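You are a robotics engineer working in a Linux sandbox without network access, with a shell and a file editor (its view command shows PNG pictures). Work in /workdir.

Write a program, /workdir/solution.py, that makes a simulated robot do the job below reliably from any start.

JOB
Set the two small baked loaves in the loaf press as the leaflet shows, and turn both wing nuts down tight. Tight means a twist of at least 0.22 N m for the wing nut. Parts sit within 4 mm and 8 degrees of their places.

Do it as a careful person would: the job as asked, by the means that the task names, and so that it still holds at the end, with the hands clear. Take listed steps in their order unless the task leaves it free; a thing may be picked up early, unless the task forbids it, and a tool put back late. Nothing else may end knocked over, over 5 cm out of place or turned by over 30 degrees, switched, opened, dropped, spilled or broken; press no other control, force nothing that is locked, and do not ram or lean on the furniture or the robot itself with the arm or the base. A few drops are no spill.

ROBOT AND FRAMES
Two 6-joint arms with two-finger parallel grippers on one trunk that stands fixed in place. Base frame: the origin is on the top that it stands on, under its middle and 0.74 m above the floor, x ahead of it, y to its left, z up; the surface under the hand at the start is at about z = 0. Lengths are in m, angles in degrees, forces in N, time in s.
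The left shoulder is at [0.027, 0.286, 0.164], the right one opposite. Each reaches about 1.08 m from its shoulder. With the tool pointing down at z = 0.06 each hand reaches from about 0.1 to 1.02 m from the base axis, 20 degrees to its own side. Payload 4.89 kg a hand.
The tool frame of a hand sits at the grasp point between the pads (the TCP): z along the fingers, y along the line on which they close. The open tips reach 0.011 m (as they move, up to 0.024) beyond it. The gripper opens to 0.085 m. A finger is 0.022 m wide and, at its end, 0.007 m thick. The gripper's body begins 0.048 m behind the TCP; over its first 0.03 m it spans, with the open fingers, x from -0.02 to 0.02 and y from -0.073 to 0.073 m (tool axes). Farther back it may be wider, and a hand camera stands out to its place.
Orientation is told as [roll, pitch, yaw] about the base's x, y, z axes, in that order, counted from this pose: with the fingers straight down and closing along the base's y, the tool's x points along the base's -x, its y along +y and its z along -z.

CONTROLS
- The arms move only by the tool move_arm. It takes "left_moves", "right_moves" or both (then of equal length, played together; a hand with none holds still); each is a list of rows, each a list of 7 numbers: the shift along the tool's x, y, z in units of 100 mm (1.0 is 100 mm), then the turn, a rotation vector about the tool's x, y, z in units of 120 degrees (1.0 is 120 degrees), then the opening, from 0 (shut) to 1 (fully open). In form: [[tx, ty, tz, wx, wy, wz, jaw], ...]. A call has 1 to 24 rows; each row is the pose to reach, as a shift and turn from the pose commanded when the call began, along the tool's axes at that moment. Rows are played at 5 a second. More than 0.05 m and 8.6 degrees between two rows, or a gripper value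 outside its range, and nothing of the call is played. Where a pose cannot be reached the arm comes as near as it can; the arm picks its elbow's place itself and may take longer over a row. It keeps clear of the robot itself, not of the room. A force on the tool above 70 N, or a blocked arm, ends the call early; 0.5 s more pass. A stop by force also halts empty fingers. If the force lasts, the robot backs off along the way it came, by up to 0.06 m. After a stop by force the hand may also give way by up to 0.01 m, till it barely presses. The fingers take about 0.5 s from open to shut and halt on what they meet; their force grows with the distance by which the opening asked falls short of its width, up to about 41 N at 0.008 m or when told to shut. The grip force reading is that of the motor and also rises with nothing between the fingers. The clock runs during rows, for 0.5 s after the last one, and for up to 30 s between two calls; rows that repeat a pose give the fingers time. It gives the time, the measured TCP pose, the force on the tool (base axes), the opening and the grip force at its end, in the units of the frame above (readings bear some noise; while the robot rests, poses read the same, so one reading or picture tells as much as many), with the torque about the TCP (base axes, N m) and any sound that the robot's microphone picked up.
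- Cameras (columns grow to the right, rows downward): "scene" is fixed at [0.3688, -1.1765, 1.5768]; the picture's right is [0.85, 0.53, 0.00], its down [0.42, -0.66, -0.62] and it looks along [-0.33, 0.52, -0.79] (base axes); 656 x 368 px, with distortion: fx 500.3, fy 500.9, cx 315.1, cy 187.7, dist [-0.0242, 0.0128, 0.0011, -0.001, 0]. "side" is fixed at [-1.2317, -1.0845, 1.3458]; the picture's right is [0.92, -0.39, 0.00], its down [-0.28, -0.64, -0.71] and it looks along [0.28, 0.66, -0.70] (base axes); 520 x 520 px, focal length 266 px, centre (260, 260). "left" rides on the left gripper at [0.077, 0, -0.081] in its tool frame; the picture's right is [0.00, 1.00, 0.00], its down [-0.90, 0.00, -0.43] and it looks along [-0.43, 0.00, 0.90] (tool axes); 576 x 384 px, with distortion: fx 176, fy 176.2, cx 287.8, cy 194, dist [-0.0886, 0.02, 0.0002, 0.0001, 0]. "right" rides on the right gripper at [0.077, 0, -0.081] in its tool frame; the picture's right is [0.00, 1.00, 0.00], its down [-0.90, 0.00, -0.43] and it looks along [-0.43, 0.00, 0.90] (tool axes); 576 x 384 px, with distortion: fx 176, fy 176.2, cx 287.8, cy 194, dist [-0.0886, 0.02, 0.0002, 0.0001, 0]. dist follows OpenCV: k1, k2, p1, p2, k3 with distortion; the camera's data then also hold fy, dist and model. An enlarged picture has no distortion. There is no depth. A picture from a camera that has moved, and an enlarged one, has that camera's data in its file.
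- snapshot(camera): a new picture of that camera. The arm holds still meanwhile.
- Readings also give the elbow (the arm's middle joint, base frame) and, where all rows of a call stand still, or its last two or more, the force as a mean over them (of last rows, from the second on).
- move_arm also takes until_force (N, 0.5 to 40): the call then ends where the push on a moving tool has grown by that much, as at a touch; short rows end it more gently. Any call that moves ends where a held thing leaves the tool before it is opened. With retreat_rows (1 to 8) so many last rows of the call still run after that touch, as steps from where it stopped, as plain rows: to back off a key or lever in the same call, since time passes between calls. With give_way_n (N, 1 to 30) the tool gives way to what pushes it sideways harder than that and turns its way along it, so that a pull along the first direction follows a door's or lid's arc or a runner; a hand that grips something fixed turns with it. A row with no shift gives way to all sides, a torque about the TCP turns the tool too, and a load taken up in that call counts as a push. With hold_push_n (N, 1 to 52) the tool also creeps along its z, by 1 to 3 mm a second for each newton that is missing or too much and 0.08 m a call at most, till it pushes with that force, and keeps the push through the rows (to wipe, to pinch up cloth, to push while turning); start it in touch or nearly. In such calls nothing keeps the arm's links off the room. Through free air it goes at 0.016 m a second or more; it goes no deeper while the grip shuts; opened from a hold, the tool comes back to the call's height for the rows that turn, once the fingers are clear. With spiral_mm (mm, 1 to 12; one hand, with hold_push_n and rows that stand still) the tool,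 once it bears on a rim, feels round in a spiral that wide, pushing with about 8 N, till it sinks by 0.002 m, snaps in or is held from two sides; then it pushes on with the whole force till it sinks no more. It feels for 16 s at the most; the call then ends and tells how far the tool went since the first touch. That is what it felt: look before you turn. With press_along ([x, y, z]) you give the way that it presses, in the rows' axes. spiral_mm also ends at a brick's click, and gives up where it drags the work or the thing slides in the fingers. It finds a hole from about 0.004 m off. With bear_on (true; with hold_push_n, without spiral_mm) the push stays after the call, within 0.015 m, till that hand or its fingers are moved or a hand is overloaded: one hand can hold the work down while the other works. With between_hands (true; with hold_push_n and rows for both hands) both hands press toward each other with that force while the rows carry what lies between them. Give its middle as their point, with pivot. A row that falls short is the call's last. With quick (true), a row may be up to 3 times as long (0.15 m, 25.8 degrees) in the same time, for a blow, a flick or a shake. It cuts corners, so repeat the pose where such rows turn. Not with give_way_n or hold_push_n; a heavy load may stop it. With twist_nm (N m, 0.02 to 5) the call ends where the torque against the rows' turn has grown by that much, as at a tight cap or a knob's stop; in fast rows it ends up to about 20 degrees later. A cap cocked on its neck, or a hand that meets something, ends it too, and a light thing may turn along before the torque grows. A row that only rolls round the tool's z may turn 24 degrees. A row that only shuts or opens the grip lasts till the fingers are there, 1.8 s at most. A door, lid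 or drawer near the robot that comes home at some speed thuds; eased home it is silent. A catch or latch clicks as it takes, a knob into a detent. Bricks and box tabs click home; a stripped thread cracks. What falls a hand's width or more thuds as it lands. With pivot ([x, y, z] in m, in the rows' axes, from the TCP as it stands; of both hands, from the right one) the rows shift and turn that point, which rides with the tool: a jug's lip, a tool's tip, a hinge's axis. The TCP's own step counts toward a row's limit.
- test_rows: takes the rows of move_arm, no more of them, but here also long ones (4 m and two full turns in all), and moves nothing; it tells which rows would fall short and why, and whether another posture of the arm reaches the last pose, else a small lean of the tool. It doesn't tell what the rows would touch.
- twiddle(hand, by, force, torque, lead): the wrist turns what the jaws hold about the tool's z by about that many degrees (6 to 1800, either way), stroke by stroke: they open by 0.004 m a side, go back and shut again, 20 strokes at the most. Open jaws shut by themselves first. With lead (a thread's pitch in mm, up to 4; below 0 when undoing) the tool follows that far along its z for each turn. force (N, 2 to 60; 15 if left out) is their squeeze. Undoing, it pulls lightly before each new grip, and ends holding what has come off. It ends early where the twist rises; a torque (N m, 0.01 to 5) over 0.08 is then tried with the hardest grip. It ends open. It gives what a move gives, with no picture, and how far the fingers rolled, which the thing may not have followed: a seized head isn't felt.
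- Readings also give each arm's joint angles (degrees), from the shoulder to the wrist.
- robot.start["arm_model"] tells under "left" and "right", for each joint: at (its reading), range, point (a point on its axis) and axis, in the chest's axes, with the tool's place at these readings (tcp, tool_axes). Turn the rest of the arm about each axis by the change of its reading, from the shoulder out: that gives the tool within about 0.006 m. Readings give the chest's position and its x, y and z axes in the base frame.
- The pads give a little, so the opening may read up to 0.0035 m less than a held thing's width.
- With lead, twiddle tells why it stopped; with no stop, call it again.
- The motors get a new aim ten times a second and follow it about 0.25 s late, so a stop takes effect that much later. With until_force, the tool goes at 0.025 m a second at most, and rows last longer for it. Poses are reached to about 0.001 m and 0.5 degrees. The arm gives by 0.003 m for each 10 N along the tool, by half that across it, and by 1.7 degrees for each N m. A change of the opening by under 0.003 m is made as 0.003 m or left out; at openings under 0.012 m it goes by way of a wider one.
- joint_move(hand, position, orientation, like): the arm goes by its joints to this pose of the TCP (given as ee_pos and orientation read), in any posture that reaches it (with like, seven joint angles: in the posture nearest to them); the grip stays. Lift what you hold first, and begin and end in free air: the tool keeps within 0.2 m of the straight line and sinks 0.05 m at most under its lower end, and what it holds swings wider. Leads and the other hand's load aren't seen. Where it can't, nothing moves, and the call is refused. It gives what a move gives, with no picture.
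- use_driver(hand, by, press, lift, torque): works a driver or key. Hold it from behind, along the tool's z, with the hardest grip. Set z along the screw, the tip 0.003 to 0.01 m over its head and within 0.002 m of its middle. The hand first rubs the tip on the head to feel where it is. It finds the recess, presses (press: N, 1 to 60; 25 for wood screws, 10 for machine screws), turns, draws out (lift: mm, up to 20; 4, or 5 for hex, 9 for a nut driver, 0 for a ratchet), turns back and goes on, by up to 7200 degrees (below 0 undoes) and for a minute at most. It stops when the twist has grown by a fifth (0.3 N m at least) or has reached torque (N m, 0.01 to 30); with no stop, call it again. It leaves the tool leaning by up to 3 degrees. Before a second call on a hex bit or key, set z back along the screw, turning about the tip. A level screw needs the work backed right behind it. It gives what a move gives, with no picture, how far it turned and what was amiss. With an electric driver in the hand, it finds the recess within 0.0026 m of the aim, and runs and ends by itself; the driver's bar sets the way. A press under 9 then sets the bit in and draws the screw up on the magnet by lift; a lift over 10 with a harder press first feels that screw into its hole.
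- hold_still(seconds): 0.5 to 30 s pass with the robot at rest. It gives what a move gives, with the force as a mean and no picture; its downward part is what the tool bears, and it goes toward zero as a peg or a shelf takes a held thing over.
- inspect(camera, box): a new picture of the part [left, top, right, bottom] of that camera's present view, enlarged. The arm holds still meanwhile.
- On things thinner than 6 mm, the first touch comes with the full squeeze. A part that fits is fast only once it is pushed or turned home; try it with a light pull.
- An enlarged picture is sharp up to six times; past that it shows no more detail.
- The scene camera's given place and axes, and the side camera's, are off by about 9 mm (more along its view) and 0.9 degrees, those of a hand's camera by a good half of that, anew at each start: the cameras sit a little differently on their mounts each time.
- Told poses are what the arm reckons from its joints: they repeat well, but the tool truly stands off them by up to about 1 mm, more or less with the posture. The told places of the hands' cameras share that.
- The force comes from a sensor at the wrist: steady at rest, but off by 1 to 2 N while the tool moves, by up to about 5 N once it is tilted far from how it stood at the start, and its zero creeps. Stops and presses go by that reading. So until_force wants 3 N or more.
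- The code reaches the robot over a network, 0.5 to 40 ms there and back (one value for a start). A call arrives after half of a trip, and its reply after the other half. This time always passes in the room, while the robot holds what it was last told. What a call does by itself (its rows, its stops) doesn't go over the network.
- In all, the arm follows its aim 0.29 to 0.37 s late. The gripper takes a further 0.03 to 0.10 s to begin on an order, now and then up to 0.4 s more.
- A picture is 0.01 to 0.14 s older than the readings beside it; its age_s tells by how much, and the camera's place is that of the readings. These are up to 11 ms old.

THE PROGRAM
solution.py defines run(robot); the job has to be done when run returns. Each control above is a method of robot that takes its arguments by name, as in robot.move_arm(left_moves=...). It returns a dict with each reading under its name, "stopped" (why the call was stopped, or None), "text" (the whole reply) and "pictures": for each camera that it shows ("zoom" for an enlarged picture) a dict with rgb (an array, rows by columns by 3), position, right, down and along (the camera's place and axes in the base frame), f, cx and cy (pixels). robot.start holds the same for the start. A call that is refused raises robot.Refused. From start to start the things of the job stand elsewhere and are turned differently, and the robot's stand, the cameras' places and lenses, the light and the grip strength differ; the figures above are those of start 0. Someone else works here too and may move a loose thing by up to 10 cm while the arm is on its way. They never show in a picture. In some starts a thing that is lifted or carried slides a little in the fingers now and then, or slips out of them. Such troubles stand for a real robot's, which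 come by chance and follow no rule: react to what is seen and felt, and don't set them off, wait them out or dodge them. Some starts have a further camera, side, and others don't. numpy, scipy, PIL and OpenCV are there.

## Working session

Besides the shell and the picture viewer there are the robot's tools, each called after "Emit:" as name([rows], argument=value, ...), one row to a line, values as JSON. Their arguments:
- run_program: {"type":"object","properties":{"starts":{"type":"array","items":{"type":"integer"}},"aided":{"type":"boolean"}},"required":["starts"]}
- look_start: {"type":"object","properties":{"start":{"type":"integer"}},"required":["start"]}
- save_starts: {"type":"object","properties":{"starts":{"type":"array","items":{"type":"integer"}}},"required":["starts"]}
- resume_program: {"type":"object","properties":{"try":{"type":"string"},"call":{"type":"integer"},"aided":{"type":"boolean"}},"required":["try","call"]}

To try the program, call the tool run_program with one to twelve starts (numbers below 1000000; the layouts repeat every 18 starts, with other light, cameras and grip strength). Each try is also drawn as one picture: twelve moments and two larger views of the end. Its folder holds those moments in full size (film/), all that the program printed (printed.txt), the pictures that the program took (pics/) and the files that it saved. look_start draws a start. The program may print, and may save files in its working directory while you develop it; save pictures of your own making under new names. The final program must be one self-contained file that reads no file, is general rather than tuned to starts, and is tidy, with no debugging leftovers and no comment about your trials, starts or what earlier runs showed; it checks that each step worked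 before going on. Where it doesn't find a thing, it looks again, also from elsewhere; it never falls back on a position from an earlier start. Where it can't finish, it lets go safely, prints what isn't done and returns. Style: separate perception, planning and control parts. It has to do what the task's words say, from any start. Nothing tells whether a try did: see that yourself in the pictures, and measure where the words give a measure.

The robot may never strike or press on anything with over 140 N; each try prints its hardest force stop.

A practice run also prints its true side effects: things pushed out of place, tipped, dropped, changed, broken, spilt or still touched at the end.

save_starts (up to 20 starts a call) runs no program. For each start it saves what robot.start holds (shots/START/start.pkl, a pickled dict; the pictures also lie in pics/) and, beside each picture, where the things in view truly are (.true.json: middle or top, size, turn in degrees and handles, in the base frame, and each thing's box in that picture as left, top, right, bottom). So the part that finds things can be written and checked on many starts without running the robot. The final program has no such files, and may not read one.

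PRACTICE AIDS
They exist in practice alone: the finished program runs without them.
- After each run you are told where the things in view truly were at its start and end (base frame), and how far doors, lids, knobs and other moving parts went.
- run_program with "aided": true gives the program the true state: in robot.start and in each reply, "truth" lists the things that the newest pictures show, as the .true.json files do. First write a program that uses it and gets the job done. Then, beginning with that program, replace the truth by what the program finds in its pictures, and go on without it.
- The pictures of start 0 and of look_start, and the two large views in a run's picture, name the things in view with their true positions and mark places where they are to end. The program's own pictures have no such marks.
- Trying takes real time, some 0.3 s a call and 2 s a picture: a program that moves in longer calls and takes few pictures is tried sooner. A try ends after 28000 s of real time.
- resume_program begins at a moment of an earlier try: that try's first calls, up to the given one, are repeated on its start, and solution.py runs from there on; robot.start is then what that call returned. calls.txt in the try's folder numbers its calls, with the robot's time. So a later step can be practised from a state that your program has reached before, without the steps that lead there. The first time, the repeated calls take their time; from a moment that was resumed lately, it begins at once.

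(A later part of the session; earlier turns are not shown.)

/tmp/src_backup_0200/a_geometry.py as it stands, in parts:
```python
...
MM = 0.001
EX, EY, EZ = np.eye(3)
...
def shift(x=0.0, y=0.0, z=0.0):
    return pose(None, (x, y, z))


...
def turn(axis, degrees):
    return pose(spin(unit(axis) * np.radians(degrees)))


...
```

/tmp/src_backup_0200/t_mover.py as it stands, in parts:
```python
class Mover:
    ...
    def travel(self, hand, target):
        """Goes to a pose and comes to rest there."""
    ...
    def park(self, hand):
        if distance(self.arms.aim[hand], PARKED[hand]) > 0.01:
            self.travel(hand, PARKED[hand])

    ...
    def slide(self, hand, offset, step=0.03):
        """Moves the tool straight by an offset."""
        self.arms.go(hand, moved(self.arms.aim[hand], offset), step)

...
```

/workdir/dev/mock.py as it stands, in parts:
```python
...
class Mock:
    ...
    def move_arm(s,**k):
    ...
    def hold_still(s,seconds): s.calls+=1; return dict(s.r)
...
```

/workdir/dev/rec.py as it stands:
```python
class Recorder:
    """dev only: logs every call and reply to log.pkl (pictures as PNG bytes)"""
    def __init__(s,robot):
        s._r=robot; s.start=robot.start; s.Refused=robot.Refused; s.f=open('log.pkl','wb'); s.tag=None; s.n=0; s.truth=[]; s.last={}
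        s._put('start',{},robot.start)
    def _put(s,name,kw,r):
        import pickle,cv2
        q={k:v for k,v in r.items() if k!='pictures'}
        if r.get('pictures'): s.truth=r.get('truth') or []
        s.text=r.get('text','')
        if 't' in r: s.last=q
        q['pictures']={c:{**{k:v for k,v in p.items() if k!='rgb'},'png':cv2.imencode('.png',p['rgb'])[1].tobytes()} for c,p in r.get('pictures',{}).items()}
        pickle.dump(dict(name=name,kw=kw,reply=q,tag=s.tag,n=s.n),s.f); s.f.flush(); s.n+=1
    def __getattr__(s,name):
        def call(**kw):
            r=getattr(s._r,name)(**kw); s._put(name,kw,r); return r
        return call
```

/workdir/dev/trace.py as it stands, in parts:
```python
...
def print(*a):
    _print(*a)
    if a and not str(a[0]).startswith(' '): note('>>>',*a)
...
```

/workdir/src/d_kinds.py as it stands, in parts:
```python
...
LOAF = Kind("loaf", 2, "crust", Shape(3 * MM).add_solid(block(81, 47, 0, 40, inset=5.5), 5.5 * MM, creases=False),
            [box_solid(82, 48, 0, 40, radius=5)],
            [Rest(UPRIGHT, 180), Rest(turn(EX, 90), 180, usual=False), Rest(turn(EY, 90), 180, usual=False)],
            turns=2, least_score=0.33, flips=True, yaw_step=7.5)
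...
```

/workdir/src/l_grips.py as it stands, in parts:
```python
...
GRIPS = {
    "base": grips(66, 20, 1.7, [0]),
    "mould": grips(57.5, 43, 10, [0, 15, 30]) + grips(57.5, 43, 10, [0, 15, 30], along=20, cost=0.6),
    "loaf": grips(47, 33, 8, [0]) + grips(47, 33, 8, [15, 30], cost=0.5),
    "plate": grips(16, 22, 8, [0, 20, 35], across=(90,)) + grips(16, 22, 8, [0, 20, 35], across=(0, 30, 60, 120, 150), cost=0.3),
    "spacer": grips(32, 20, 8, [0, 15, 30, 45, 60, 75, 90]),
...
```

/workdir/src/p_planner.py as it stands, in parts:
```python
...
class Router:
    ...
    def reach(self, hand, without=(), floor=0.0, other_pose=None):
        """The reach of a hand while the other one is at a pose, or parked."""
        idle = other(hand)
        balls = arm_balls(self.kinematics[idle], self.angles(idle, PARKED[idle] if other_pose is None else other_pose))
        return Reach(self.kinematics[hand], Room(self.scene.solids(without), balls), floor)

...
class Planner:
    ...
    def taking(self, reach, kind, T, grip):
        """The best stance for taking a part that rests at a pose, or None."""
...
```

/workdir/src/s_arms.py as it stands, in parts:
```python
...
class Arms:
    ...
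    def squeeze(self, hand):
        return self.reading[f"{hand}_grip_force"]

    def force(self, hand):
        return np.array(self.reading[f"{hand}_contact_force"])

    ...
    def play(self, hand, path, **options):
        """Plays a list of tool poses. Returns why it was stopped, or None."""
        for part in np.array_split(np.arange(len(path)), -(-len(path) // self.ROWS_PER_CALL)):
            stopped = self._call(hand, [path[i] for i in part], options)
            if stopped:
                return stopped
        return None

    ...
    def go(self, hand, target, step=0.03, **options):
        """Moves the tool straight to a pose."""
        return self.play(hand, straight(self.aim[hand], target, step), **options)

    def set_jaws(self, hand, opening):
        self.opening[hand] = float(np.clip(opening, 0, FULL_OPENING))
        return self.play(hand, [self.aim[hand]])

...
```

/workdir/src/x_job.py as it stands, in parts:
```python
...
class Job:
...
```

View /tmp/s.png

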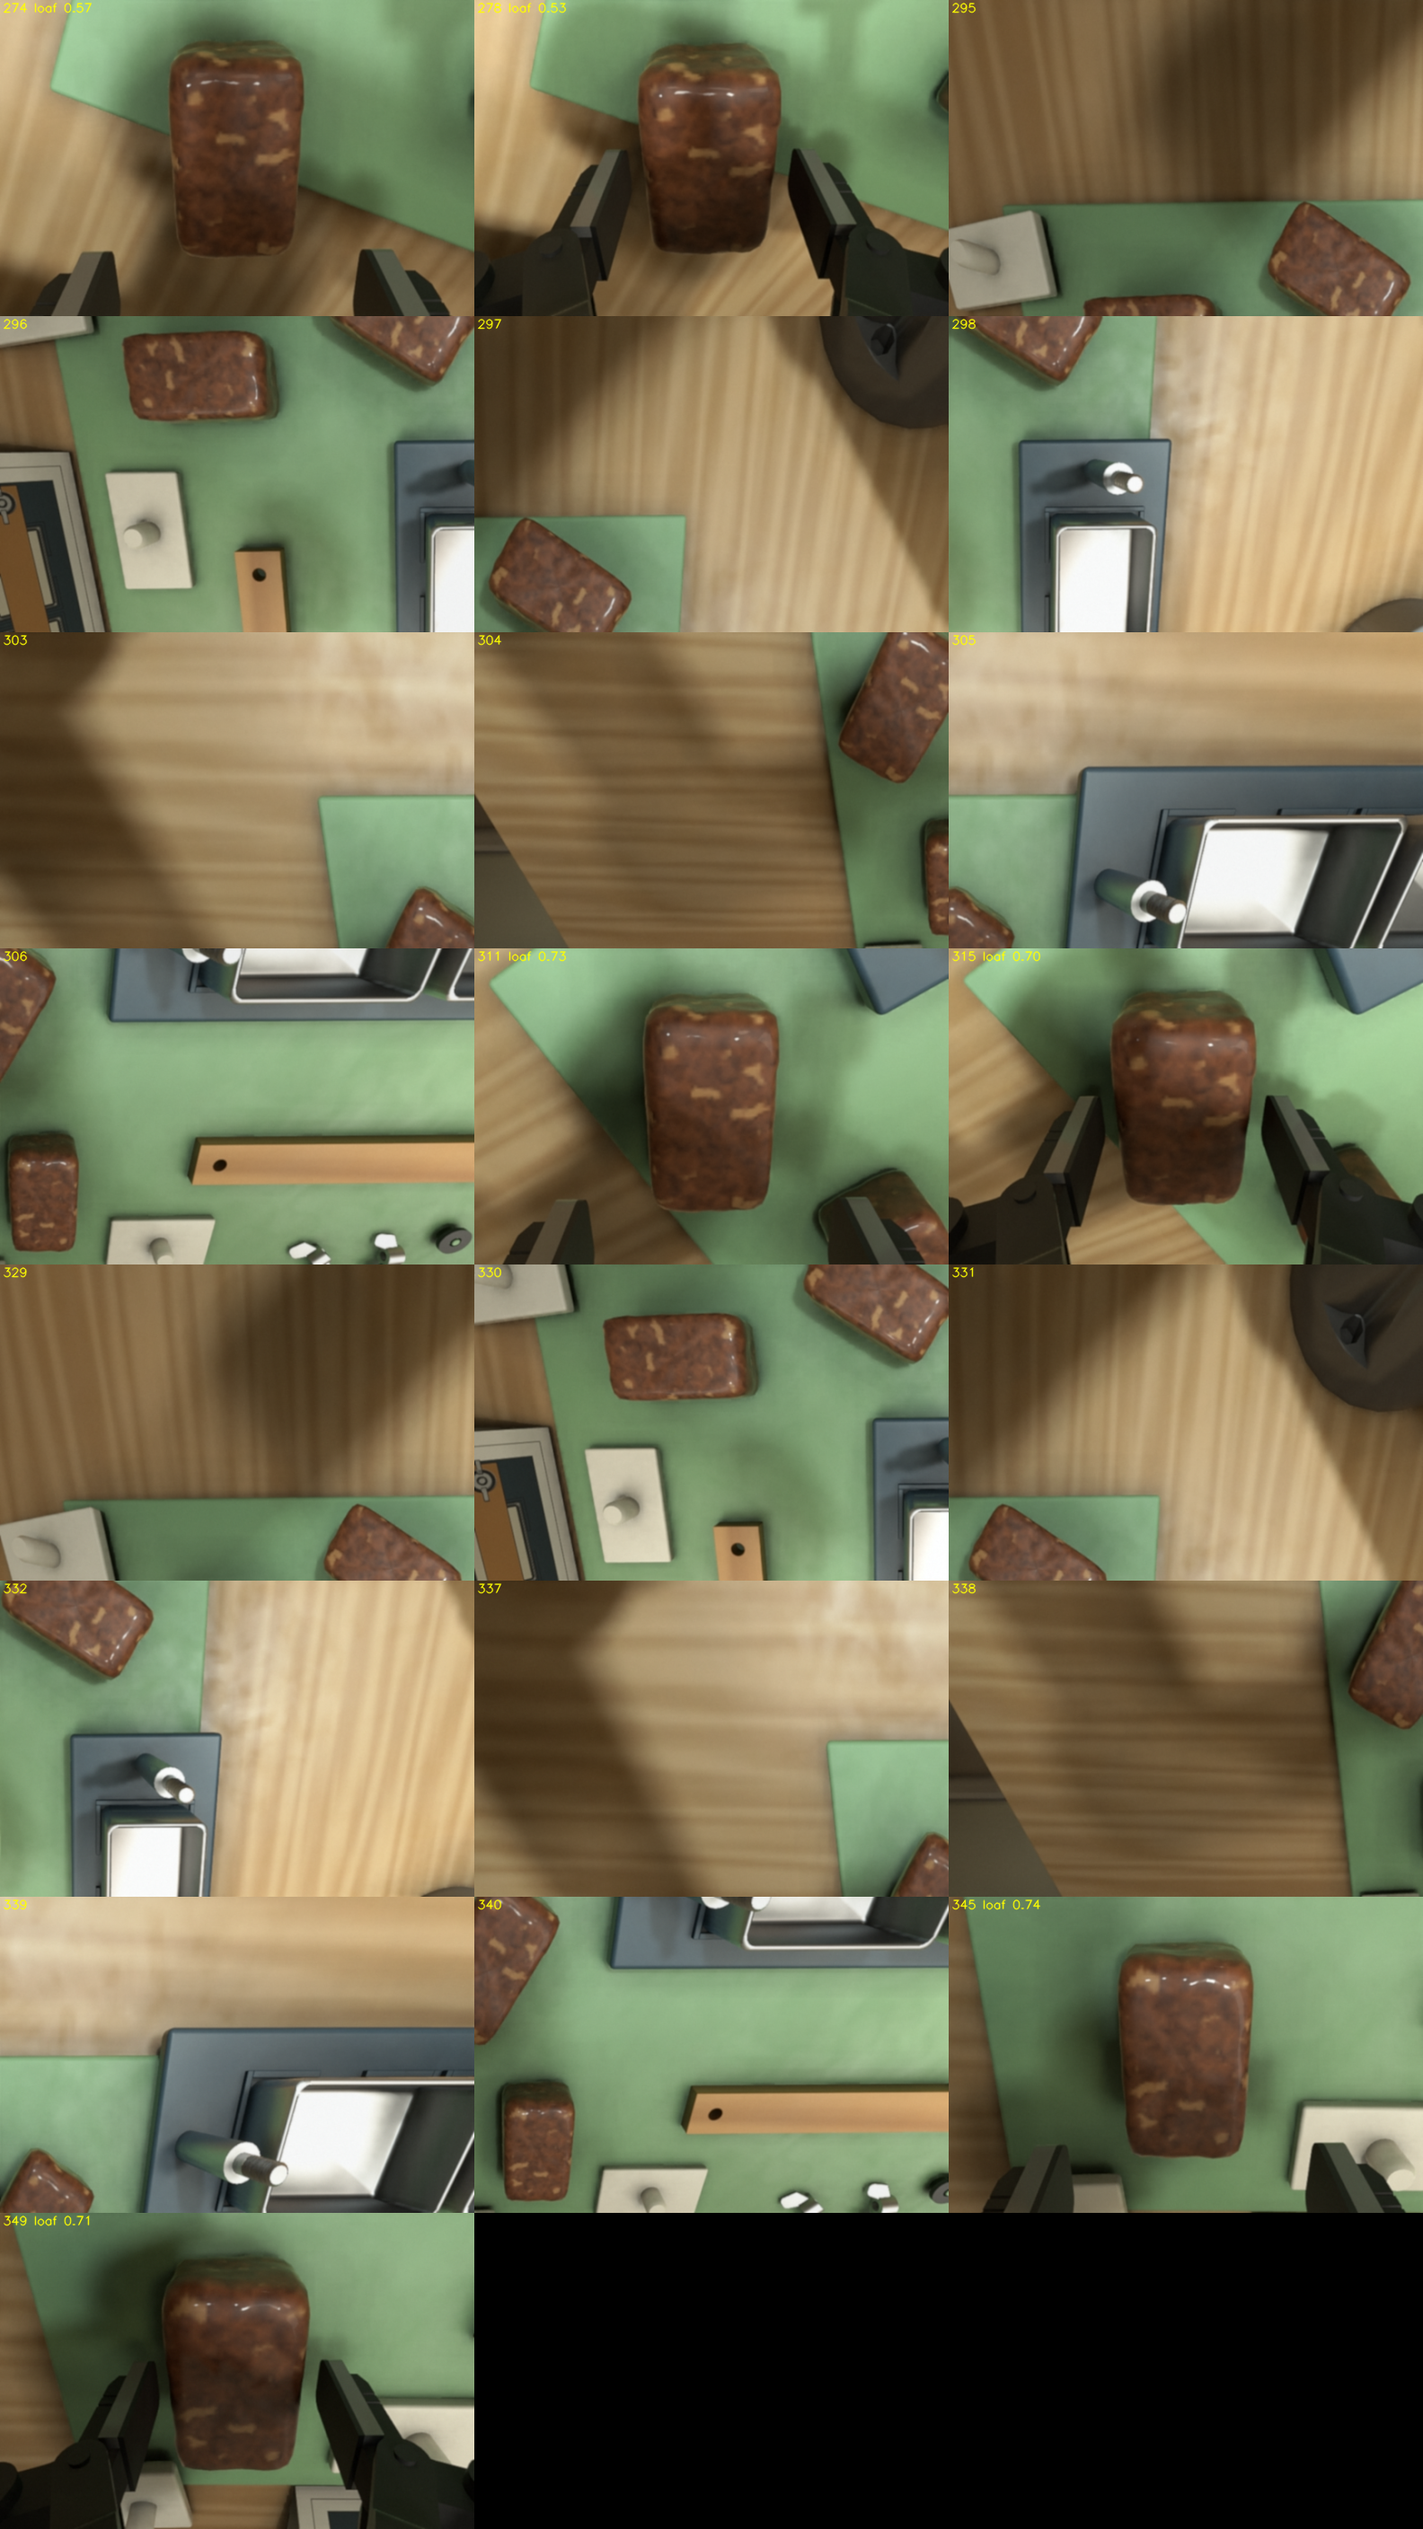

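```bash
cd /workdir && cat > /tmp/g1.py <<'E'
import sys,pickle,glob,re,numpy as np,collections
def load(d):
    f=open(d+'/log.pkl','rb'); L=[]
    while True:
        try: e=pickle.load(f); e['reply'].pop('pictures',None); L.append(e)
        except EOFError: break
    return L
rows=[]
for d in sorted(glob.glob('runs/017*')):
    L=load(d)
    for h in ('left','right'):
        ask=85.;gap=85.3;t=0;F=0
        for e in L:
            r=e['reply']
            if h+'_finger_gap' not in r: continue
            a=ask;n=0;still=False
            if e['name']=='move_arm' and h+'_moves' in e['kw']:
                m=np.array(e['kw'][h+'_moves']); a=m[-1][6]*85; n=len(m); still=np.abs(m[:,:6]).max()<1e-6
            g=r[h+'_finger_gap']*1e3
            rows.append((d[-2:],h,e['n'],e['name'],n,still,ask,a,gap,g,F,r[h+'_grip_force'],r['t']-t,bool(r.get('stopped') and 'left the' in r['stopped'])))
            ask,gap,t,F=a,g,r['t'],r[h+'_grip_force']
pickle.dump(rows,open('/tmp/grip.pkl','wb'))
E
python3 /tmp/g1.py; cat > /tmp/g2.py <<'E'
import pickle,numpy as np,collections
R=pickle.load(open('/tmp/grip.pkl','rb'))
print('gap changes with same ask, no force before:')
k=0
for r in R:
    if abs(r[6]-r[7])<0.01 and abs(r[8]-r[9])>0.8 and r[10]<8:
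        k+=1
        if k<45: print(r[0],r[1][0],r[2],r[3],r[4],f"ask {r[7]:.1f} gap {r[8]:.1f}->{r[9]:.1f} F {r[10]}->{r[11]} dt {r[12]:.1f}",r[13])
print(k)
for name,sel in (('close still',lambda r:r[5] and r[7]<r[6]-1),('open still',lambda r:r[5] and r[7]>r[6]+1),('close moving',lambda r:not r[5] and r[7]<r[6]-1),('open moving',lambda r:not r[5] and r[7]>r[6]+1)):
    e=np.array([(r[9]-r[7],r[12],abs(r[7]-r[8])) for r in R if sel(r) and r[11]<0.8 and r[7]>12 and r[7]<84])
    print(name,len(e),np.percentile(e[:,0],[0,2,10,50,90,98,100]).round(1),'dt',np.percentile(e[:,1],[0,10,50,90,100]).round(1))
print(collections.Counter(round(r[12],2) for r in R if r[3]=='inspect').most_common(8))
E
python3 /tmp/g2.py
```

```text
gap changes with same ask, no force before:
54 l 823 move_arm 2 ask 21.0 gap 22.4->21.1 F 4.7->0.1 dt 1.9 False
54 l 830 move_arm 2 ask 21.0 gap 21.1->22.4 F 0.5->0.1 dt 1.9 False
54 l 832 move_arm 2 ask 21.0 gap 22.4->20.8 F 0.4->1.4 dt 2.1 False
54 l 833 move_arm 2 ask 21.0 gap 20.8->22.4 F 1.4->4.3 dt 1.1 False
54 l 834 move_arm 4 ask 21.0 gap 22.4->20.8 F 4.3->0.1 dt 1.6 False
54 l 857 move_arm 2 ask 21.0 gap 20.8->22.4 F 0.9->4.2 dt 1.1 False
54 l 858 move_arm 2 ask 21.0 gap 22.4->23.2 F 4.2->18.1 dt 1.8 False
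54 r 883 move_arm 2 ask 21.0 gap 20.8->22.1 F 0.3->3.2 dt 1.1 False
54 r 888 move_arm 2 ask 21.0 gap 22.4->21.1 F 4.3->0.0 dt 2.0 False
54 r 895 move_arm 2 ask 21.0 gap 21.1->22.1 F 1.0->0.0 dt 2.1 False
54 r 899 move_arm 4 ask 21.0 gap 22.4->21.1 F 3.0->0.2 dt 1.5 False
55 l 863 move_arm 2 ask 21.0 gap 21.3->22.1 F 1.2->3.1 dt 1.0 False
55 l 865 move_arm 2 ask 21.0 gap 22.4->19.9 F 3.4->7.9 dt 1.7 False
55 l 871 move_arm 4 ask 21.0 gap 22.1->21.3 F 2.5->0.1 dt 1.4 False
55 r 922 move_arm 2 ask 21.0 gap 20.7->22.1 F 0.3->2.1 dt 1.0 False
55 r 927 move_arm 2 ask 21.0 gap 22.4->20.4 F 3.9->9.2 dt 1.0 False
55 r 955 move_arm 2 ask 21.0 gap 21.3->22.4 F 0.1->3.8 dt 1.0 False
55 r 956 move_arm 2 ask 21.0 gap 22.4->23.2 F 3.8->17.6 dt 1.7 False
56 l 887 move_arm 2 ask 21.0 gap 21.1->22.1 F 0.6->3.1 dt 1.1 False
56 l 889 move_arm 2 ask 21.0 gap 22.4->21.1 F 3.8->0.1 dt 1.8 False
56 l 892 move_arm 2 ask 21.0 gap 21.1->26.2 F 0.0->2.9 dt 1.8 False
56 l 893 move_arm 2 ask 21.0 gap 26.2->29.1 F 2.9->3.0 dt 1.8 False
56 l 894 move_arm 2 ask 21.0 gap 29.1->22.1 F 3.0->0.1 dt 1.8 False
56 l 896 move_arm 2 ask 21.0 gap 22.1->28.8 F 0.0->2.6 dt 1.9 False
56 l 897 move_arm 2 ask 21.0 gap 28.8->22.1 F 2.6->2.6 dt 1.1 False
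56 r 849 move_arm 2 ask 21.0 gap 21.1->22.1 F 0.8->1.9 dt 1.1 False
56 r 852 move_arm 2 ask 21.0 gap 22.4->23.7 F 2.7->0.1 dt 1.8 False
56 r 853 move_arm 2 ask 21.0 gap 23.7->20.8 F 0.1->0.7 dt 1.1 False
56 r 854 move_arm 2 ask 21.0 gap 20.8->22.4 F 0.7->3.9 dt 1.1 False
56 r 855 move_arm 2 ask 21.0 gap 22.4->21.1 F 3.9->0.5 dt 1.9 False
57 l 761 move_arm 2 ask 21.0 gap 21.3->22.4 F 0.0->1.7 dt 1.0 False
57 l 762 move_arm 2 ask 21.0 gap 22.4->21.3 F 1.7->0.1 dt 1.8 False
57 l 765 move_arm 2 ask 21.0 gap 21.9->27.3 F 1.1->3.0 dt 1.6 False
57 l 766 move_arm 2 ask 21.0 gap 27.3->20.5 F 3.0->0.5 dt 1.7 False
57 l 767 move_arm 2 ask 21.0 gap 20.5->21.9 F 0.5->3.5 dt 1.0 False
57 l 768 move_arm 2 ask 21.0 gap 21.9->23.2 F 3.5->15.0 dt 1.7 False
57 r 794 move_arm 2 ask 21.0 gap 21.3->22.4 F 0.0->2.1 dt 1.1 False
57 r 795 move_arm 2 ask 21.0 gap 22.4->20.8 F 2.1->0.0 dt 1.7 False
57 r 797 move_arm 2 ask 21.0 gap 20.8->22.4 F 0.1->3.1 dt 1.1 False
57 r 798 move_arm 2 ask 21.0 gap 22.4->20.8 F 3.1->0.0 dt 1.6 False
57 r 799 move_arm 2 ask 21.0 gap 20.8->21.9 F 0.0->2.8 dt 1.0 False
57 r 800 move_arm 2 ask 21.0 gap 21.9->22.7 F 2.8->0.0 dt 1.7 False
57 r 802 move_arm 2 ask 21.0 gap 22.7->31.3 F 0.2->0.0 dt 1.6 False
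57 r 803 move_arm 2 ask 21.0 gap 31.3->22.7 F 0.0->0.1 dt 1.6 False
122
close still 187 [-0.5 -0.5 -0.4  0.2  0.6  0.9  2.3] dt [0.7 1.  1.1 1.4 1.6]
open still 435 [-0.7 -0.4 -0.3  0.   0.4  0.7  1.1] dt [ 0.8  1.   1.1  1.7 21.3]
close moving 105 [-0.6 -0.5 -0.4  0.1  0.5  0.6  0.9] dt [ 1.5  1.7  4.6 10.1 33.8]
open moving 117 [-0.6 -0.6 -0.4  0.   0.4  0.5  0.7] dt [ 1.6  3.3  4.6 16.8 35.5]
[]
```

```bash
cd /workdir && cat > solution.py <<'E'
import numpy as np,pickle,time
def run(robot):
    L=[]; sg=[1]
    def rec(tag,ask,r): L.append((tag,ask,r.get('t'),r.get('right_finger_gap'),r.get('right_grip_force'),r.get('stopped'),r['text'][:400] if len(L)<6 else ''))
    def still(a): r=robot.move_arm(right_moves=[[0,0,0,0,0,0,a/85]]); rec('still',a,r); return r
    def short(a):
        sg[0]*=-1; r=robot.move_arm(right_moves=[[0.012*sg[0],0,0,0,0,0,a/85]]); rec('short',a,r); return r
    def rest(): r=robot.hold_still(seconds=0.5); rec('rest',None,r)
    still(55); r=robot.snapshot(camera='right'); rec('snap',None,r); r=robot.snapshot(camera='right'); rec('snap',None,r)
    # fine ramps
    for a in np.arange(55,44,-0.5): still(a)
    for a in np.arange(44,55,0.5): still(a)
    L.append(('mark',))
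    for k in range(12):
        still(60)
        for a in (50.6,47.5,44.4,41.3,38.2): still(a)
    L.append(('mark',))
    for k in range(12):
        still(60)
        for a in (50.6,47.5,44.4,41.3,38.2): short(a); time.sleep(0.7); rest()
    L.append(('mark',))
    for k in range(12):
        still(60)
        for a in (50.6,47.5,44.4,41.3,38.2): short(a); short(a); short(a)
    pickle.dump(L,open('g.pkl','wb'))
E
```

```text
(no output)
```

Emit:
run_program(starts=[66,62], aided=true)

```text
start 66: the program ran to its end; ended at 495 s after 443 calls; force stops 0; side effects: none; picture: runs/018_start66/film.png
truly, at the start (base frame, m): press base middle [0.192, -0.024, 0.078], turned 75.0 degrees; press bar middle [0.397, 0.045, 0.019], turned -90.0 degrees; press mould middle [0.494, 0.353, 0.039], turned -128.0 degrees; small baked loaf middle [0.416, -0.207, 0.032], turned -179.0 degrees; pressing plate middle [0.473, -0.11, 0.027], turned -90.0 degrees; wooden spacer middle [0.225, 0.335, 0.027], turned -25.0 degrees; black washer middle [0.47, 0.185, 0.022], turned -90.0 degrees; press mould middle [0.362, 0.272, 0.039], turned -55.0 degrees; small baked loaf middle [0.291, -0.282, 0.032], turned -67.0 degrees; pressing plate middle [0.531, -0.259, 0.024], turned -177.0 degrees; wooden spacer middle [0.249, 0.188, 0.027], turned 133.0 degrees; black washer middle [0.47, 0.13, 0.022], turned -90.0 degrees; wing nut middle [0.489, 0.083, 0.021], turned 8.0 degrees; wing nut middle [0.492, 0.025, 0.021], turned 49.0 degrees; loaf press leaflet middle [0.625, 0.045, 0.133], turned -90.0 degrees; green board middle [0.365, 0.045, 0.013], turned -90.0 degrees
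truly, at the end (base frame, m): press base middle [0.192, -0.024, 0.078], turned 75.0 degrees; press bar middle [0.397, 0.045, 0.019], turned -90.0 degrees; press mould middle [0.494, 0.353, 0.039], turned -128.0 degrees; small baked loaf middle [0.416, -0.207, 0.032], turned -179.0 degrees; pressing plate middle [0.473, -0.11, 0.027], turned -90.0 degrees; wooden spacer middle [0.225, 0.335, 0.027], turned -25.0 degrees; black washer middle [0.47, 0.185, 0.022], turned -90.0 degrees; press mould middle [0.362, 0.272, 0.039], turned -55.0 degrees; small baked loaf middle [0.291, -0.282, 0.032], turned -67.0 degrees; pressing plate middle [0.531, -0.259, 0.024], turned -177.0 degrees; wooden spacer middle [0.249, 0.188, 0.027], turned 133.0 degrees; black washer middle [0.47, 0.13, 0.022], turned -90.0 degrees; wing nut middle [0.489, 0.083, 0.021], turned 8.0 degrees; wing nut middle [0.492, 0.025, 0.021], turned 49.0 degrees; loaf press leaflet middle [0.625, 0.045, 0.133], turned -90.0 degrees; green board middle [0.365, 0.045, 0.013], turned -90.0 degrees

start 62: the program ran to its end; ended at 532 s after 443 calls; force stops 0; side effects: none; picture: runs/018_start62/film.png
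truly, at the start (base frame, m): press base middle [0.187, -0.057, 0.077], turned -113.0 degrees; press bar middle [0.397, -0.055, 0.019], turned -90.0 degrees; press mould middle [0.483, 0.228, 0.039], turned 90.0 degrees; small baked loaf middle [0.38, -0.295, 0.032], turned -87.0 degrees; pressing plate middle [0.473, -0.21, 0.027], turned -90.0 degrees; wooden spacer middle [0.178, 0.294, 0.015], turned 53.0 degrees; black washer middle [0.47, 0.085, 0.022], turned -90.0 degrees; press mould middle [0.37, 0.19, 0.039], turned -88.0 degrees; small baked loaf middle [0.25, -0.368, 0.032], turned 66.0 degrees; pressing plate middle [0.497, -0.363, 0.027], turned 52.0 degrees; wooden spacer middle [0.242, 0.209, 0.027], turned 123.0 degrees; black washer middle [0.47, 0.03, 0.022], turned -90.0 degrees; wing nut middle [0.47, -0.035, 0.023], turned -90.0 degrees; wing nut middle [0.473, -0.093, 0.021], turned 82.0 degrees; loaf press leaflet middle [0.625, -0.055, 0.133], turned -90.0 degrees; green board middle [0.365, -0.055, 0.013], turned -90.0 degrees
truly, at the end (base frame, m): press base middle [0.187, -0.057, 0.077], turned -113.0 degrees; press bar middle [0.397, -0.055, 0.019], turned -90.0 degrees; press mould middle [0.483, 0.228, 0.039], turned 90.0 degrees; small baked loaf middle [0.38, -0.295, 0.032], turned -87.0 degrees; pressing plate middle [0.473, -0.21, 0.027], turned -90.0 degrees; wooden spacer middle [0.178, 0.294, 0.015], turned 53.0 degrees; black washer middle [0.47, 0.085, 0.022], turned -90.0 degrees; press mould middle [0.37, 0.19, 0.039], turned -88.0 degrees; small baked loaf middle [0.25, -0.368, 0.032], turned 66.0 degrees; pressing plate middle [0.497, -0.363, 0.027], turned 52.0 degrees; wooden spacer middle [0.242, 0.209,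 0.027], turned 123.0 degrees; black washer middle [0.47, 0.03, 0.022], turned -90.0 degrees; wing nut middle [0.47, -0.035, 0.023], turned -90.0 degrees; wing nut middle [0.473, -0.093, 0.021], turned 82.0 degrees; loaf press leaflet middle [0.625, -0.055, 0.133], turned -90.0 degrees; green board middle [0.365, -0.055, 0.013], turned -90.0 degrees
```

```bash
cd /workdir && cat > /tmp/g3.py <<'E'
import pickle,sys
for d in ('018_start66',):
    L=pickle.load(open(f'runs/{d}/g.pkl','rb')); t=0; line='';sec=0
    print(L[1][-1][:300])
    for e in L:
        if e[0]=='mark': print(line); line=''; print('--'); sec+=1; continue
        dt=(e[2] or t)-t; t=e[2] or t
        if sec and e[1]==60: print(line); line=''; continue
        g=f"{e[3]*1e3:.1f}" if e[3] else '-'
        if sec==0: line+=f"{e[1]}:{g}({dt:.1f}) "
        elif sec==1: line+=f"{g}({dt:.1f}) "
        else: line+=g+(' | ' if e[0]=='rest' else ' ')
    print(line)
E
python3 /tmp/g3.py
```

```text
taken
55:55.2(1.1) None:-(0.0) None:-(0.0) 55.0:55.2(0.8) 54.5:55.2(0.8) 54.0:55.2(0.9) 53.5:55.2(0.8) 53.0:52.4(1.4) 52.5:52.4(0.8) 52.0:52.4(0.9) 51.5:52.4(0.8) 51.0:52.4(0.8) 50.5:52.4(0.8) 50.0:49.2(1.5) 49.5:49.2(0.8) 49.0:49.2(0.8) 48.5:49.2(0.8) 48.0:49.2(0.9) 47.5:49.2(0.8) 47.0:46.5(0.8) 46.5:46.5(0.8) 46.0:46.5(0.8) 45.5:46.5(0.9) 45.0:46.5(0.8) 44.5:46.5(0.8) 44.0:43.2(1.4) 44.5:43.2(0.8) 45.0:46.5(1.5) 45.5:46.5(0.8) 46.0:46.5(0.8) 46.5:46.5(0.8) 47.0:46.5(0.9) 47.5:46.5(0.8) 48.0:49.2(0.8) 48.5:49.2(0.8) 49.0:49.2(0.8) 49.5:49.2(0.9) 50.0:49.2(0.8) 50.5:49.2(0.8) 51.0:52.4(1.4) 51.5:52.4(0.9) 52.0:52.4(0.8) 52.5:52.4(0.8) 53.0:52.4(0.8) 53.5:52.4(0.8) 54.0:55.2(1.5) 54.5:55.2(0.8) 
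--

50.4(1.0) 47.1(1.5) 44.4(0.8) 41.2(0.8) 38.0(1.4) 
51.3(1.0) 47.1(0.8) 43.9(1.4) 41.2(1.5) 38.0(0.8) 
51.3(1.0) 48.1(1.5) 43.9(1.4) 41.2(0.8) 38.0(1.4) 
50.8(1.0) 48.1(0.8) 44.9(1.4) 40.7(1.5) 38.0(1.4) 
50.8(1.0) 48.1(0.9) 44.9(1.4) 42.1(1.4) 38.0(1.5) 
50.8(1.0) 47.6(1.4) 44.9(1.5) 41.6(1.4) 38.9(0.8) 
50.8(1.0) 47.6(0.9) 44.9(0.8) 41.6(1.4) 38.9(1.5) 
50.8(1.0) 47.6(1.4) 44.4(1.5) 41.6(0.8) 38.4(0.8) 
50.4(1.1) 47.6(1.4) 44.4(0.8) 41.6(1.4) 38.4(1.5) 
50.4(1.0) 47.6(1.4) 44.4(1.5) 41.2(1.4) 38.4(1.4) 
50.4(1.1) 47.1(0.8) 44.4(0.8) 41.2(1.4) 38.4(0.9) 
50.4(1.0) 47.1(1.4) 43.9(1.5) 41.2(1.4) 38.0(1.4) 
--

51.3 51.3 | 48.1 48.1 | 43.9 43.9 | 41.2 41.2 | 38.0 38.0 | 
51.3 51.3 | 48.1 48.1 | 43.9 43.9 | 41.2 41.2 | 38.0 38.0 | 
51.3 51.3 | 48.1 48.1 | 43.9 43.9 | 40.7 40.7 | 38.0 38.0 | 
50.8 50.8 | 48.1 48.1 | 44.9 44.9 | 42.1 42.1 | 38.0 38.0 | 
50.8 50.8 | 48.1 48.1 | 44.9 44.9 | 42.1 42.1 | 37.5 37.5 | 
50.8 50.8 | 47.6 47.6 | 44.9 44.9 | 41.6 41.6 | 38.9 38.9 | 
50.8 50.8 | 47.6 47.6 | 44.9 44.9 | 41.6 41.6 | 38.9 38.9 | 
50.8 50.8 | 47.6 47.6 | 44.9 44.9 | 41.6 41.6 | 38.9 38.9 | 
50.8 50.8 | 47.6 47.6 | 44.9 44.9 | 41.6 41.6 | 38.9 38.9 | 
50.8 50.8 | 47.6 47.6 | 44.9 44.9 | 41.6 41.6 | 38.4 38.4 | 
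50.4 50.4 | 47.6 47.6 | 44.4 44.4 | 41.6 41.6 | 38.4 38.4 | 
50.4 50.4 | 47.6 47.6 | 44.4 44.4 | 41.6 41.6 | 38.4 38.4 | 
--

50.4 50.4 50.4 47.6 47.6 47.6 44.4 44.4 44.4 41.6 41.6 41.6 38.4 38.4 38.4 
50.4 50.4 50.4 47.1 47.1 47.6 44.4 44.4 44.4 41.2 41.2 41.2 38.4 38.4 38.4 
50.4 50.4 50.4 47.1 47.1 47.1 44.4 44.4 44.4 41.2 41.2 41.2 38.4 38.4 38.4 
50.4 50.4 50.4 47.1 47.1 47.1 44.4 44.4 44.4 41.2 41.2 41.2 38.4 38.4 38.4 
50.4 50.4 50.4 47.1 47.1 47.1 44.4 44.4 44.4 41.2 41.2 41.2 38.0 38.0 38.0 
51.3 51.3 51.3 47.1 47.1 47.1 43.9 43.9 43.9 41.2 41.2 41.2 38.0 38.0 38.0 
51.3 51.3 51.3 48.1 48.1 48.1 43.9 43.9 43.9 41.2 41.2 41.2 38.0 38.0 38.0 
51.3 51.3 51.3 48.1 48.1 48.1 43.9 43.9 43.9 41.2 41.2 41.2 38.0 38.0 38.0 
51.3 51.3 51.3 48.1 48.1 48.1 43.9 43.9 43.9 40.7 40.7 40.7 38.0 38.0 38.0 
50.8 50.8 50.8 48.1 48.1 48.1 44.9 44.9 44.9 40.7 40.7 40.7 38.0 38.0 38.0 
50.8 50.8 50.8 48.1 48.1 48.1 44.9 44.9 44.9 40.7 40.7 40.7 38.0 38.0 38.0 
50.8 50.8 50.8 48.1 48.1 48.1 44.9 44.9 44.9 40.7 40.7 40.7 38.0 38.0 38.0 
```

```bash
cd /workdir && cat dev/build.py && cat > dev/e11.py <<'E'
import pickle,time
def run(robot):
    job=Job(robot); A=job.arms; M=job.mover; L=[]
    loaves=[t for t in robot.start['truth'] if 'baked loaf' in t['name']]
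    M.park('left'); h='right'; sg=[1]
    def rec(tag,a): r=A.reading; L.append((tag,a,r['t'],A.gap(h)*1e3,A.squeeze(h),bool(r['stopped']),A.force(h)[2]))
    def still(a): A.set_jaws(h,a*MM); rec('still',a)
    def short(a):
        sg[0]*=-1; A.opening[h]=a*MM; A.play(h,[A.aim[h]@turn(EZ,0.05*sg[0])]); rec('short',a)
    for k,t in enumerate(loaves):
        T=shift(*t['centre'])@turn(EZ,t['yaw'])@shift(z=-0.02)
        st=job.planner.taking(M.router.reach(h),LOAF,T,GRIPS['loaf'][0])
        if st is None or t['tilt']>2: continue
        A.opening[h]=0.061; M.travel(h,st.above); A.go(h,st.tool,0.01); A.rest(); L.append(('loaf',k))
        for c in range(12):
            if k==0:
                for a in (50.6,47.5,44.4,41.3): still(a)
            else:
                for a in (50.6,47.5,44.4,41.3): short(a); time.sleep(0.5)
            short(41.3); short(41.3); A.rest(); rec('rest',41.3)
            still(56); L.append(('cycle',))
        M.slide(h,0.07*EZ)
    pickle.dump(L,open('g.pkl','wb'))
E
python3 dev/build.py dev/e11.py; cat > /tmp/g4.py <<'E'
import pickle,sys,glob
for d in sorted(glob.glob(f'runs/{sys.argv[1]}*')):
    try: L=pickle.load(open(f'{d}/g.pkl','rb'))
    except: continue
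    t=0; line=''
    for e in L:
        if e[0]=='loaf': print(d,'loaf',e[1]); continue
        if e[0]=='cycle': print('  ',line); line=''; continue
        dt=e[2]-t; t=e[2]
        if e[1]>49: continue
        line+=f"{e[3]:.1f}/{e[4]:.1f}{'!' if e[5] else ''}"+(f"({dt:.1f}) " if e[0]=='still' else ' ')
E
```

```text
"""build.py [extra.py ...]: solution.py = src/* (+ recorder and extras for dev)"""
import glob,sys,re
s=''.join(open(f).read() for f in sorted(glob.glob('/workdir/src/[a-z]_*.py')))
s=re.sub(r'\n{4,}','\n\n\n',s)
if len(sys.argv)>1:
    s+='\n\n'+open('/workdir/dev/rec.py').read()
    for f in sys.argv[1:]: s+='\n\n'+open(f).read()
open('/workdir/solution.py','w').write(s); compile(s,'solution.py','exec'); print(s.count('\n'),'lines')
2409 lines
```

Emit:
run_program(starts=[66,62], aided=true)

```text
start 66: the program ran to its end; ended at 253 s after 208 calls; force stops 0; side effects: none; picture: runs/019_start66/film.png
truly, at the start (base frame, m): press base middle [0.192, -0.024, 0.078], turned 75.0 degrees; press bar middle [0.397, 0.045, 0.019], turned -90.0 degrees; press mould middle [0.494, 0.353, 0.039], turned -128.0 degrees; small baked loaf middle [0.416, -0.207, 0.032], turned -179.0 degrees; pressing plate middle [0.473, -0.11, 0.027], turned -90.0 degrees; wooden spacer middle [0.225, 0.335, 0.027], turned -25.0 degrees; black washer middle [0.47, 0.185, 0.022], turned -90.0 degrees; press mould middle [0.362, 0.272, 0.039], turned -55.0 degrees; small baked loaf middle [0.291, -0.282, 0.032], turned -67.0 degrees; pressing plate middle [0.531, -0.259, 0.024], turned -177.0 degrees; wooden spacer middle [0.249, 0.188, 0.027], turned 133.0 degrees; black washer middle [0.47, 0.13, 0.022], turned -90.0 degrees;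 wing nut middle [0.489, 0.083, 0.021], turned 8.0 degrees; wing nut middle [0.492, 0.025, 0.021], turned 49.0 degrees; loaf press leaflet middle [0.625, 0.045, 0.133], turned -90.0 degrees; green board middle [0.365, 0.045, 0.013], turned -90.0 degrees
truly, at the end (base frame, m): press base middle [0.191, -0.023, 0.077], turned 75.0 degrees; press bar middle [0.397, 0.045, 0.019], turned -90.0 degrees; press mould middle [0.494, 0.353, 0.039], turned -128.0 degrees; small baked loaf middle [0.414, -0.208, 0.032], turned -179.0 degrees; pressing plate middle [0.473, -0.11, 0.027], turned -90.0 degrees; wooden spacer middle [0.225, 0.335, 0.027], turned -25.0 degrees; black washer middle [0.47, 0.185, 0.022], turned -90.0 degrees; press mould middle [0.362, 0.272, 0.039], turned -55.0 degrees; small baked loaf middle [0.291, -0.282, 0.032], turned -67.0 degrees; pressing plate middle [0.532, -0.259, 0.024], turned -178.0 degrees; wooden spacer middle [0.249, 0.188, 0.027], turned 133.0 degrees; black washer middle [0.47, 0.13, 0.022], turned -90.0 degrees; wing nut middle [0.487, 0.082, 0.02], turned 8.0 degrees; wing nut middle [0.49, 0.023, 0.02], turned 49.0 degrees; green board middle [0.365, 0.045, 0.013], turned -90.0 degrees

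start 62: the program ran to its end; ended at 121 s after 105 calls; force stops 0; side effects: pr loaf0 broken; picture: runs/019_start62/film.png
truly, at the start (base frame, m): press base middle [0.187, -0.057, 0.077], turned -113.0 degrees; press bar middle [0.397, -0.055, 0.019], turned -90.0 degrees; press mould middle [0.483, 0.228, 0.039], turned 90.0 degrees; small baked loaf middle [0.38, -0.295, 0.032], turned -87.0 degrees; pressing plate middle [0.473, -0.21, 0.027], turned -90.0 degrees; wooden spacer middle [0.178, 0.294, 0.015], turned 53.0 degrees; black washer middle [0.47, 0.085, 0.022], turned -90.0 degrees; press mould middle [0.37, 0.19, 0.039], turned -88.0 degrees; small baked loaf middle [0.25, -0.368, 0.032], turned 66.0 degrees; pressing plate middle [0.497, -0.363, 0.027], turned 52.0 degrees; wooden spacer middle [0.242, 0.209, 0.027], turned 123.0 degrees; black washer middle [0.47, 0.03, 0.022], turned -90.0 degrees; wing nut middle [0.47, -0.035, 0.023], turned -90.0 degrees; wing nut middle [0.473, -0.093, 0.021], turned 82.0 degrees; loaf press leaflet middle [0.625, -0.055, 0.133], turned -90.0 degrees; green board middle [0.365, -0.055, 0.013], turned -90.0 degrees
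truly, at the end (base frame, m): press base middle [0.187, -0.057, 0.077], turned -113.0 degrees; press bar middle [0.397, -0.055, 0.019], turned -90.0 degrees; press mould middle [0.483, 0.228, 0.039], turned 91.0 degrees; small baked loaf middle [0.379, -0.295, 0.032], turned -87.0 degrees; pressing plate middle [0.473, -0.21, 0.027], turned -90.0 degrees; wooden spacer middle [0.178, 0.294, 0.015], turned 53.0 degrees; black washer middle [0.47, 0.085, 0.022], turned -90.0 degrees; press mould middle [0.37, 0.19, 0.039], turned -88.0 degrees; small baked loaf middle [0.25, -0.368, 0.032], turned 66.0 degrees; pressing plate middle [0.497, -0.363, 0.027], turned 52.0 degrees; wooden spacer middle [0.242, 0.209, 0.027], turned 123.0 degrees; black washer middle [0.47, 0.03, 0.022], turned -90.0 degrees; wing nut middle [0.47, -0.035, 0.023], turned -90.0 degrees; wing nut middle [0.473, -0.091, 0.02], turned 83.0 degrees; green board middle [0.365, -0.055, 0.013], turned -90.0 degrees; loaf press leaflet middle [0.625, -0.055, 0.133], turned -90.0 degrees
```

```bash
cd /workdir && python3 /tmp/g4.py 019
```

```text
runs/019_start62 loaf 0
   47.9/0.0(1.5) 43.2/1.8(1.5) 41.0/3.3(1.1) 41.0/3.6 41.0/3.4 41.0/4.0 
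   47.5/1.0(1.5) 43.2/2.2(1.1) 41.0/4.1(0.8) 41.0/3.9 41.0/4.1 41.0/4.6 
   47.9/0.0(0.8) 44.3/1.3(1.5) 42.1/0.1!(1.3) 42.1/1.1 42.1/1.0 42.1/0.8 
   47.9/0.0(0.8) 44.6/0.0(1.5) 40.0/1.6(1.5) 40.0/1.5 40.0/1.5 40.0/1.9 
   47.9/0.0(1.5) 43.9/0.0(1.5) 41.0/1.4(1.4) 41.0/1.3 41.0/0.9 41.0/1.1 
   47.2/0.1(1.5) 44.3/0.1(0.8) 41.8/0.7(1.5) 41.8/0.9 41.8/1.2 41.8/1.2 
   47.5/0.1(0.8) 44.3/0.2(0.9) 40.7/1.1(1.5) 40.7/1.4 40.7/1.1 40.7/1.8 
   47.5/0.1(0.9) 44.6/0.0(1.5) 40.0/1.5(1.5) 40.0/1.5 40.0/1.6 40.0/1.7 
   47.9/0.2(1.4) 43.9/0.0(0.9) 41.0/1.1(1.5) 41.0/0.9 41.0/1.3 41.0/1.1 
   47.2/0.0(0.9) 44.3/0.3(1.5) 40.7/1.0(1.5) 40.7/1.2 40.7/1.4 40.7/0.6 
   47.5/0.1(1.5) 44.6/0.0(1.5) 40.3/1.5(1.5) 40.3/1.6 40.3/1.2 40.3/1.3 
   47.2/0.0(1.5) 43.9/0.1(1.5) 40.7/1.5(0.8) 40.7/1.5 40.7/1.6 40.7/1.1 
runs/019_start66 loaf 0
   48.3/0.2(0.8) 45.3/1.1!(1.3) 42.3/1.8!(1.3) 42.3/1.4 42.3/1.6 42.3/1.6 
   47.1/0.0(0.8) 44.4/0.6(1.4) 41.6/2.5(1.0) 41.6/2.6 41.6/2.2 41.6/1.8 
   47.6/0.1(1.5) 44.9/0.4(0.8) 43.7/0.9!(1.4) 41.6/2.8 41.2/2.2 41.2/2.4 
   47.1/0.2(1.4) 44.4/0.2(1.5) 41.6/1.8(1.0) 41.6/2.3 41.6/1.8 41.6/2.1 
   47.6/0.0(0.8) 44.9/0.8(1.4) 42.8/1.6!(1.5) 42.1/2.5 42.3/2.4 42.3/2.3 
   47.1/0.2(1.5) 44.4/0.5(0.8) 41.6/2.1(0.8) 41.6/1.6 41.6/2.1 41.6/2.7 
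   47.6/0.0(1.4) 44.9/0.1(1.5) 42.1/1.2!(1.4) 42.1/2.3 42.1/1.4 42.1/1.5 
   48.1/0.1(1.4) 44.9/0.1!(1.4) 41.6/2.4(1.1) 41.6/2.8 41.6/2.1 41.6/2.0 
   47.6/0.1(1.5) 44.9/0.7(0.8) 43.2/0.5!(1.5) 42.3/1.8 42.3/1.5 42.3/1.6 
   47.1/0.2(1.5) 44.9/1.5(1.4) 41.6/1.8(0.8) 41.6/2.7 41.6/1.9 41.6/1.3 
   47.1/0.0(1.5) 44.9/1.4(1.4) 40.7/2.6(0.8) 40.7/2.0 40.7/2.4 40.7/2.3 
   47.6/0.0(1.4) 45.3/0.0(1.5) 41.2/2.1(1.0) 41.2/2.2 41.2/2.1 41.2/2.3 
runs/019_start66 loaf 1
   48.1/0.4 45.5/2.8! 42.3/2.5 42.3/2.5 42.3/2.5 42.3/2.9 
   47.6/0.9 44.4/1.2 41.6/2.8 41.6/2.7 41.6/2.9 41.6/3.1 
   47.6/0.1 43.9/1.3 41.6/3.5 41.6/3.3 41.6/3.1 41.6/3.5 
   47.6/0.4 44.4/1.6 42.1/3.0 42.1/3.7 42.1/3.3 42.1/3.4 
   48.1/0.0 45.3/2.4 41.6/2.7 41.6/2.8 41.6/3.6 41.6/3.4 
   47.6/0.6 44.4/1.9 42.1/3.3 42.1/3.3 42.1/3.4 42.1/3.3 
   48.1/0.2 43.9/1.6 41.6/2.9 41.6/3.1 41.6/3.3 41.6/3.3 
   47.6/0.7 44.4/1.1 42.1/3.2 42.1/3.4 42.1/3.4 42.1/3.4 
   47.6/0.0 44.4/1.7 42.3/3.3! 42.1/2.7 42.1/2.0 42.1/2.6 
   48.1/0.0 44.9/0.7 43.2/0.4! 42.1/0.2 42.1/0.8 42.1/0.7 
   48.1/0.0 44.4/0.2 41.2/2.1 41.2/1.7 41.2/1.2 41.2/1.8 
   48.1/0.1 44.4/0.9 41.2/2.3 41.2/1.5 41.2/1.4 41.2/1.5 
```

```bash
cd /workdir && cat > dev/e11.py <<'E'
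import pickle,time,random
def run(robot):
    job=Job(robot); A=job.arms; M=job.mover; L=[]
    loaves=[t for t in robot.start['truth'] if 'baked loaf' in t['name']]
    M.park('left'); h='right'; sg=[1]; cur=[]
    def rec(tag,a): r=A.reading; cur.append((tag,a,r['t'],A.gap(h)*1e3,A.squeeze(h),bool(r['stopped']),A.force(h)[2]))
    def still(a): A.set_jaws(h,a*MM); rec('still',a)
    def short(a):
        sg[0]*=-1; A.opening[h]=a*MM; A.play(h,[A.aim[h]@turn(EZ,0.05*sg[0])]); rec('short',a)
    for k,t in enumerate(loaves):
        T=shift(*t['centre'])@turn(EZ,t['yaw'])@shift(z=-0.02)
        st=job.planner.taking(M.router.reach(h),LOAF,T,GRIPS['loaf'][0])
        if st is None or t['tilt']>2: continue
        A.opening[h]=0.061; M.travel(h,st.above); A.go(h,st.tool,0.01); A.rest(); home=A.aim[h]; w=47.0
        protos=[(s,d) for s in (1,3.5,14) for d in (3,4.5,6,7.5)]
        for c in range(4):
            random.shuffle(protos)
            for s,d in protos:
                still(w+14); still(w+s); cur[:]=cur[-1:]
                still(w-d); 
                A.rest(); rec('rest',w-d); short(w-d); A.rest(); rec('rest',w-d)
                F=np.mean([e[4] for e in cur[-3:]]); est=cur[-1][3]+F/0.6
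                L.append((k,s,d,w,est,list(cur)))
                w=est if est<w-1.5 and F>0.6 else (w-1.5 if est<w-1.5 else 0.75*w+0.25*est)
                A.aim[h]=A.aim[h]; still(w+14); A.go(h,home)
                if w<36: break
            if w<36: break
        M.slide(h,0.07*EZ)
    pickle.dump(L,open('g.pkl','wb'))
E
python3 dev/build.py dev/e11.py
```

```text
2415 lines
```

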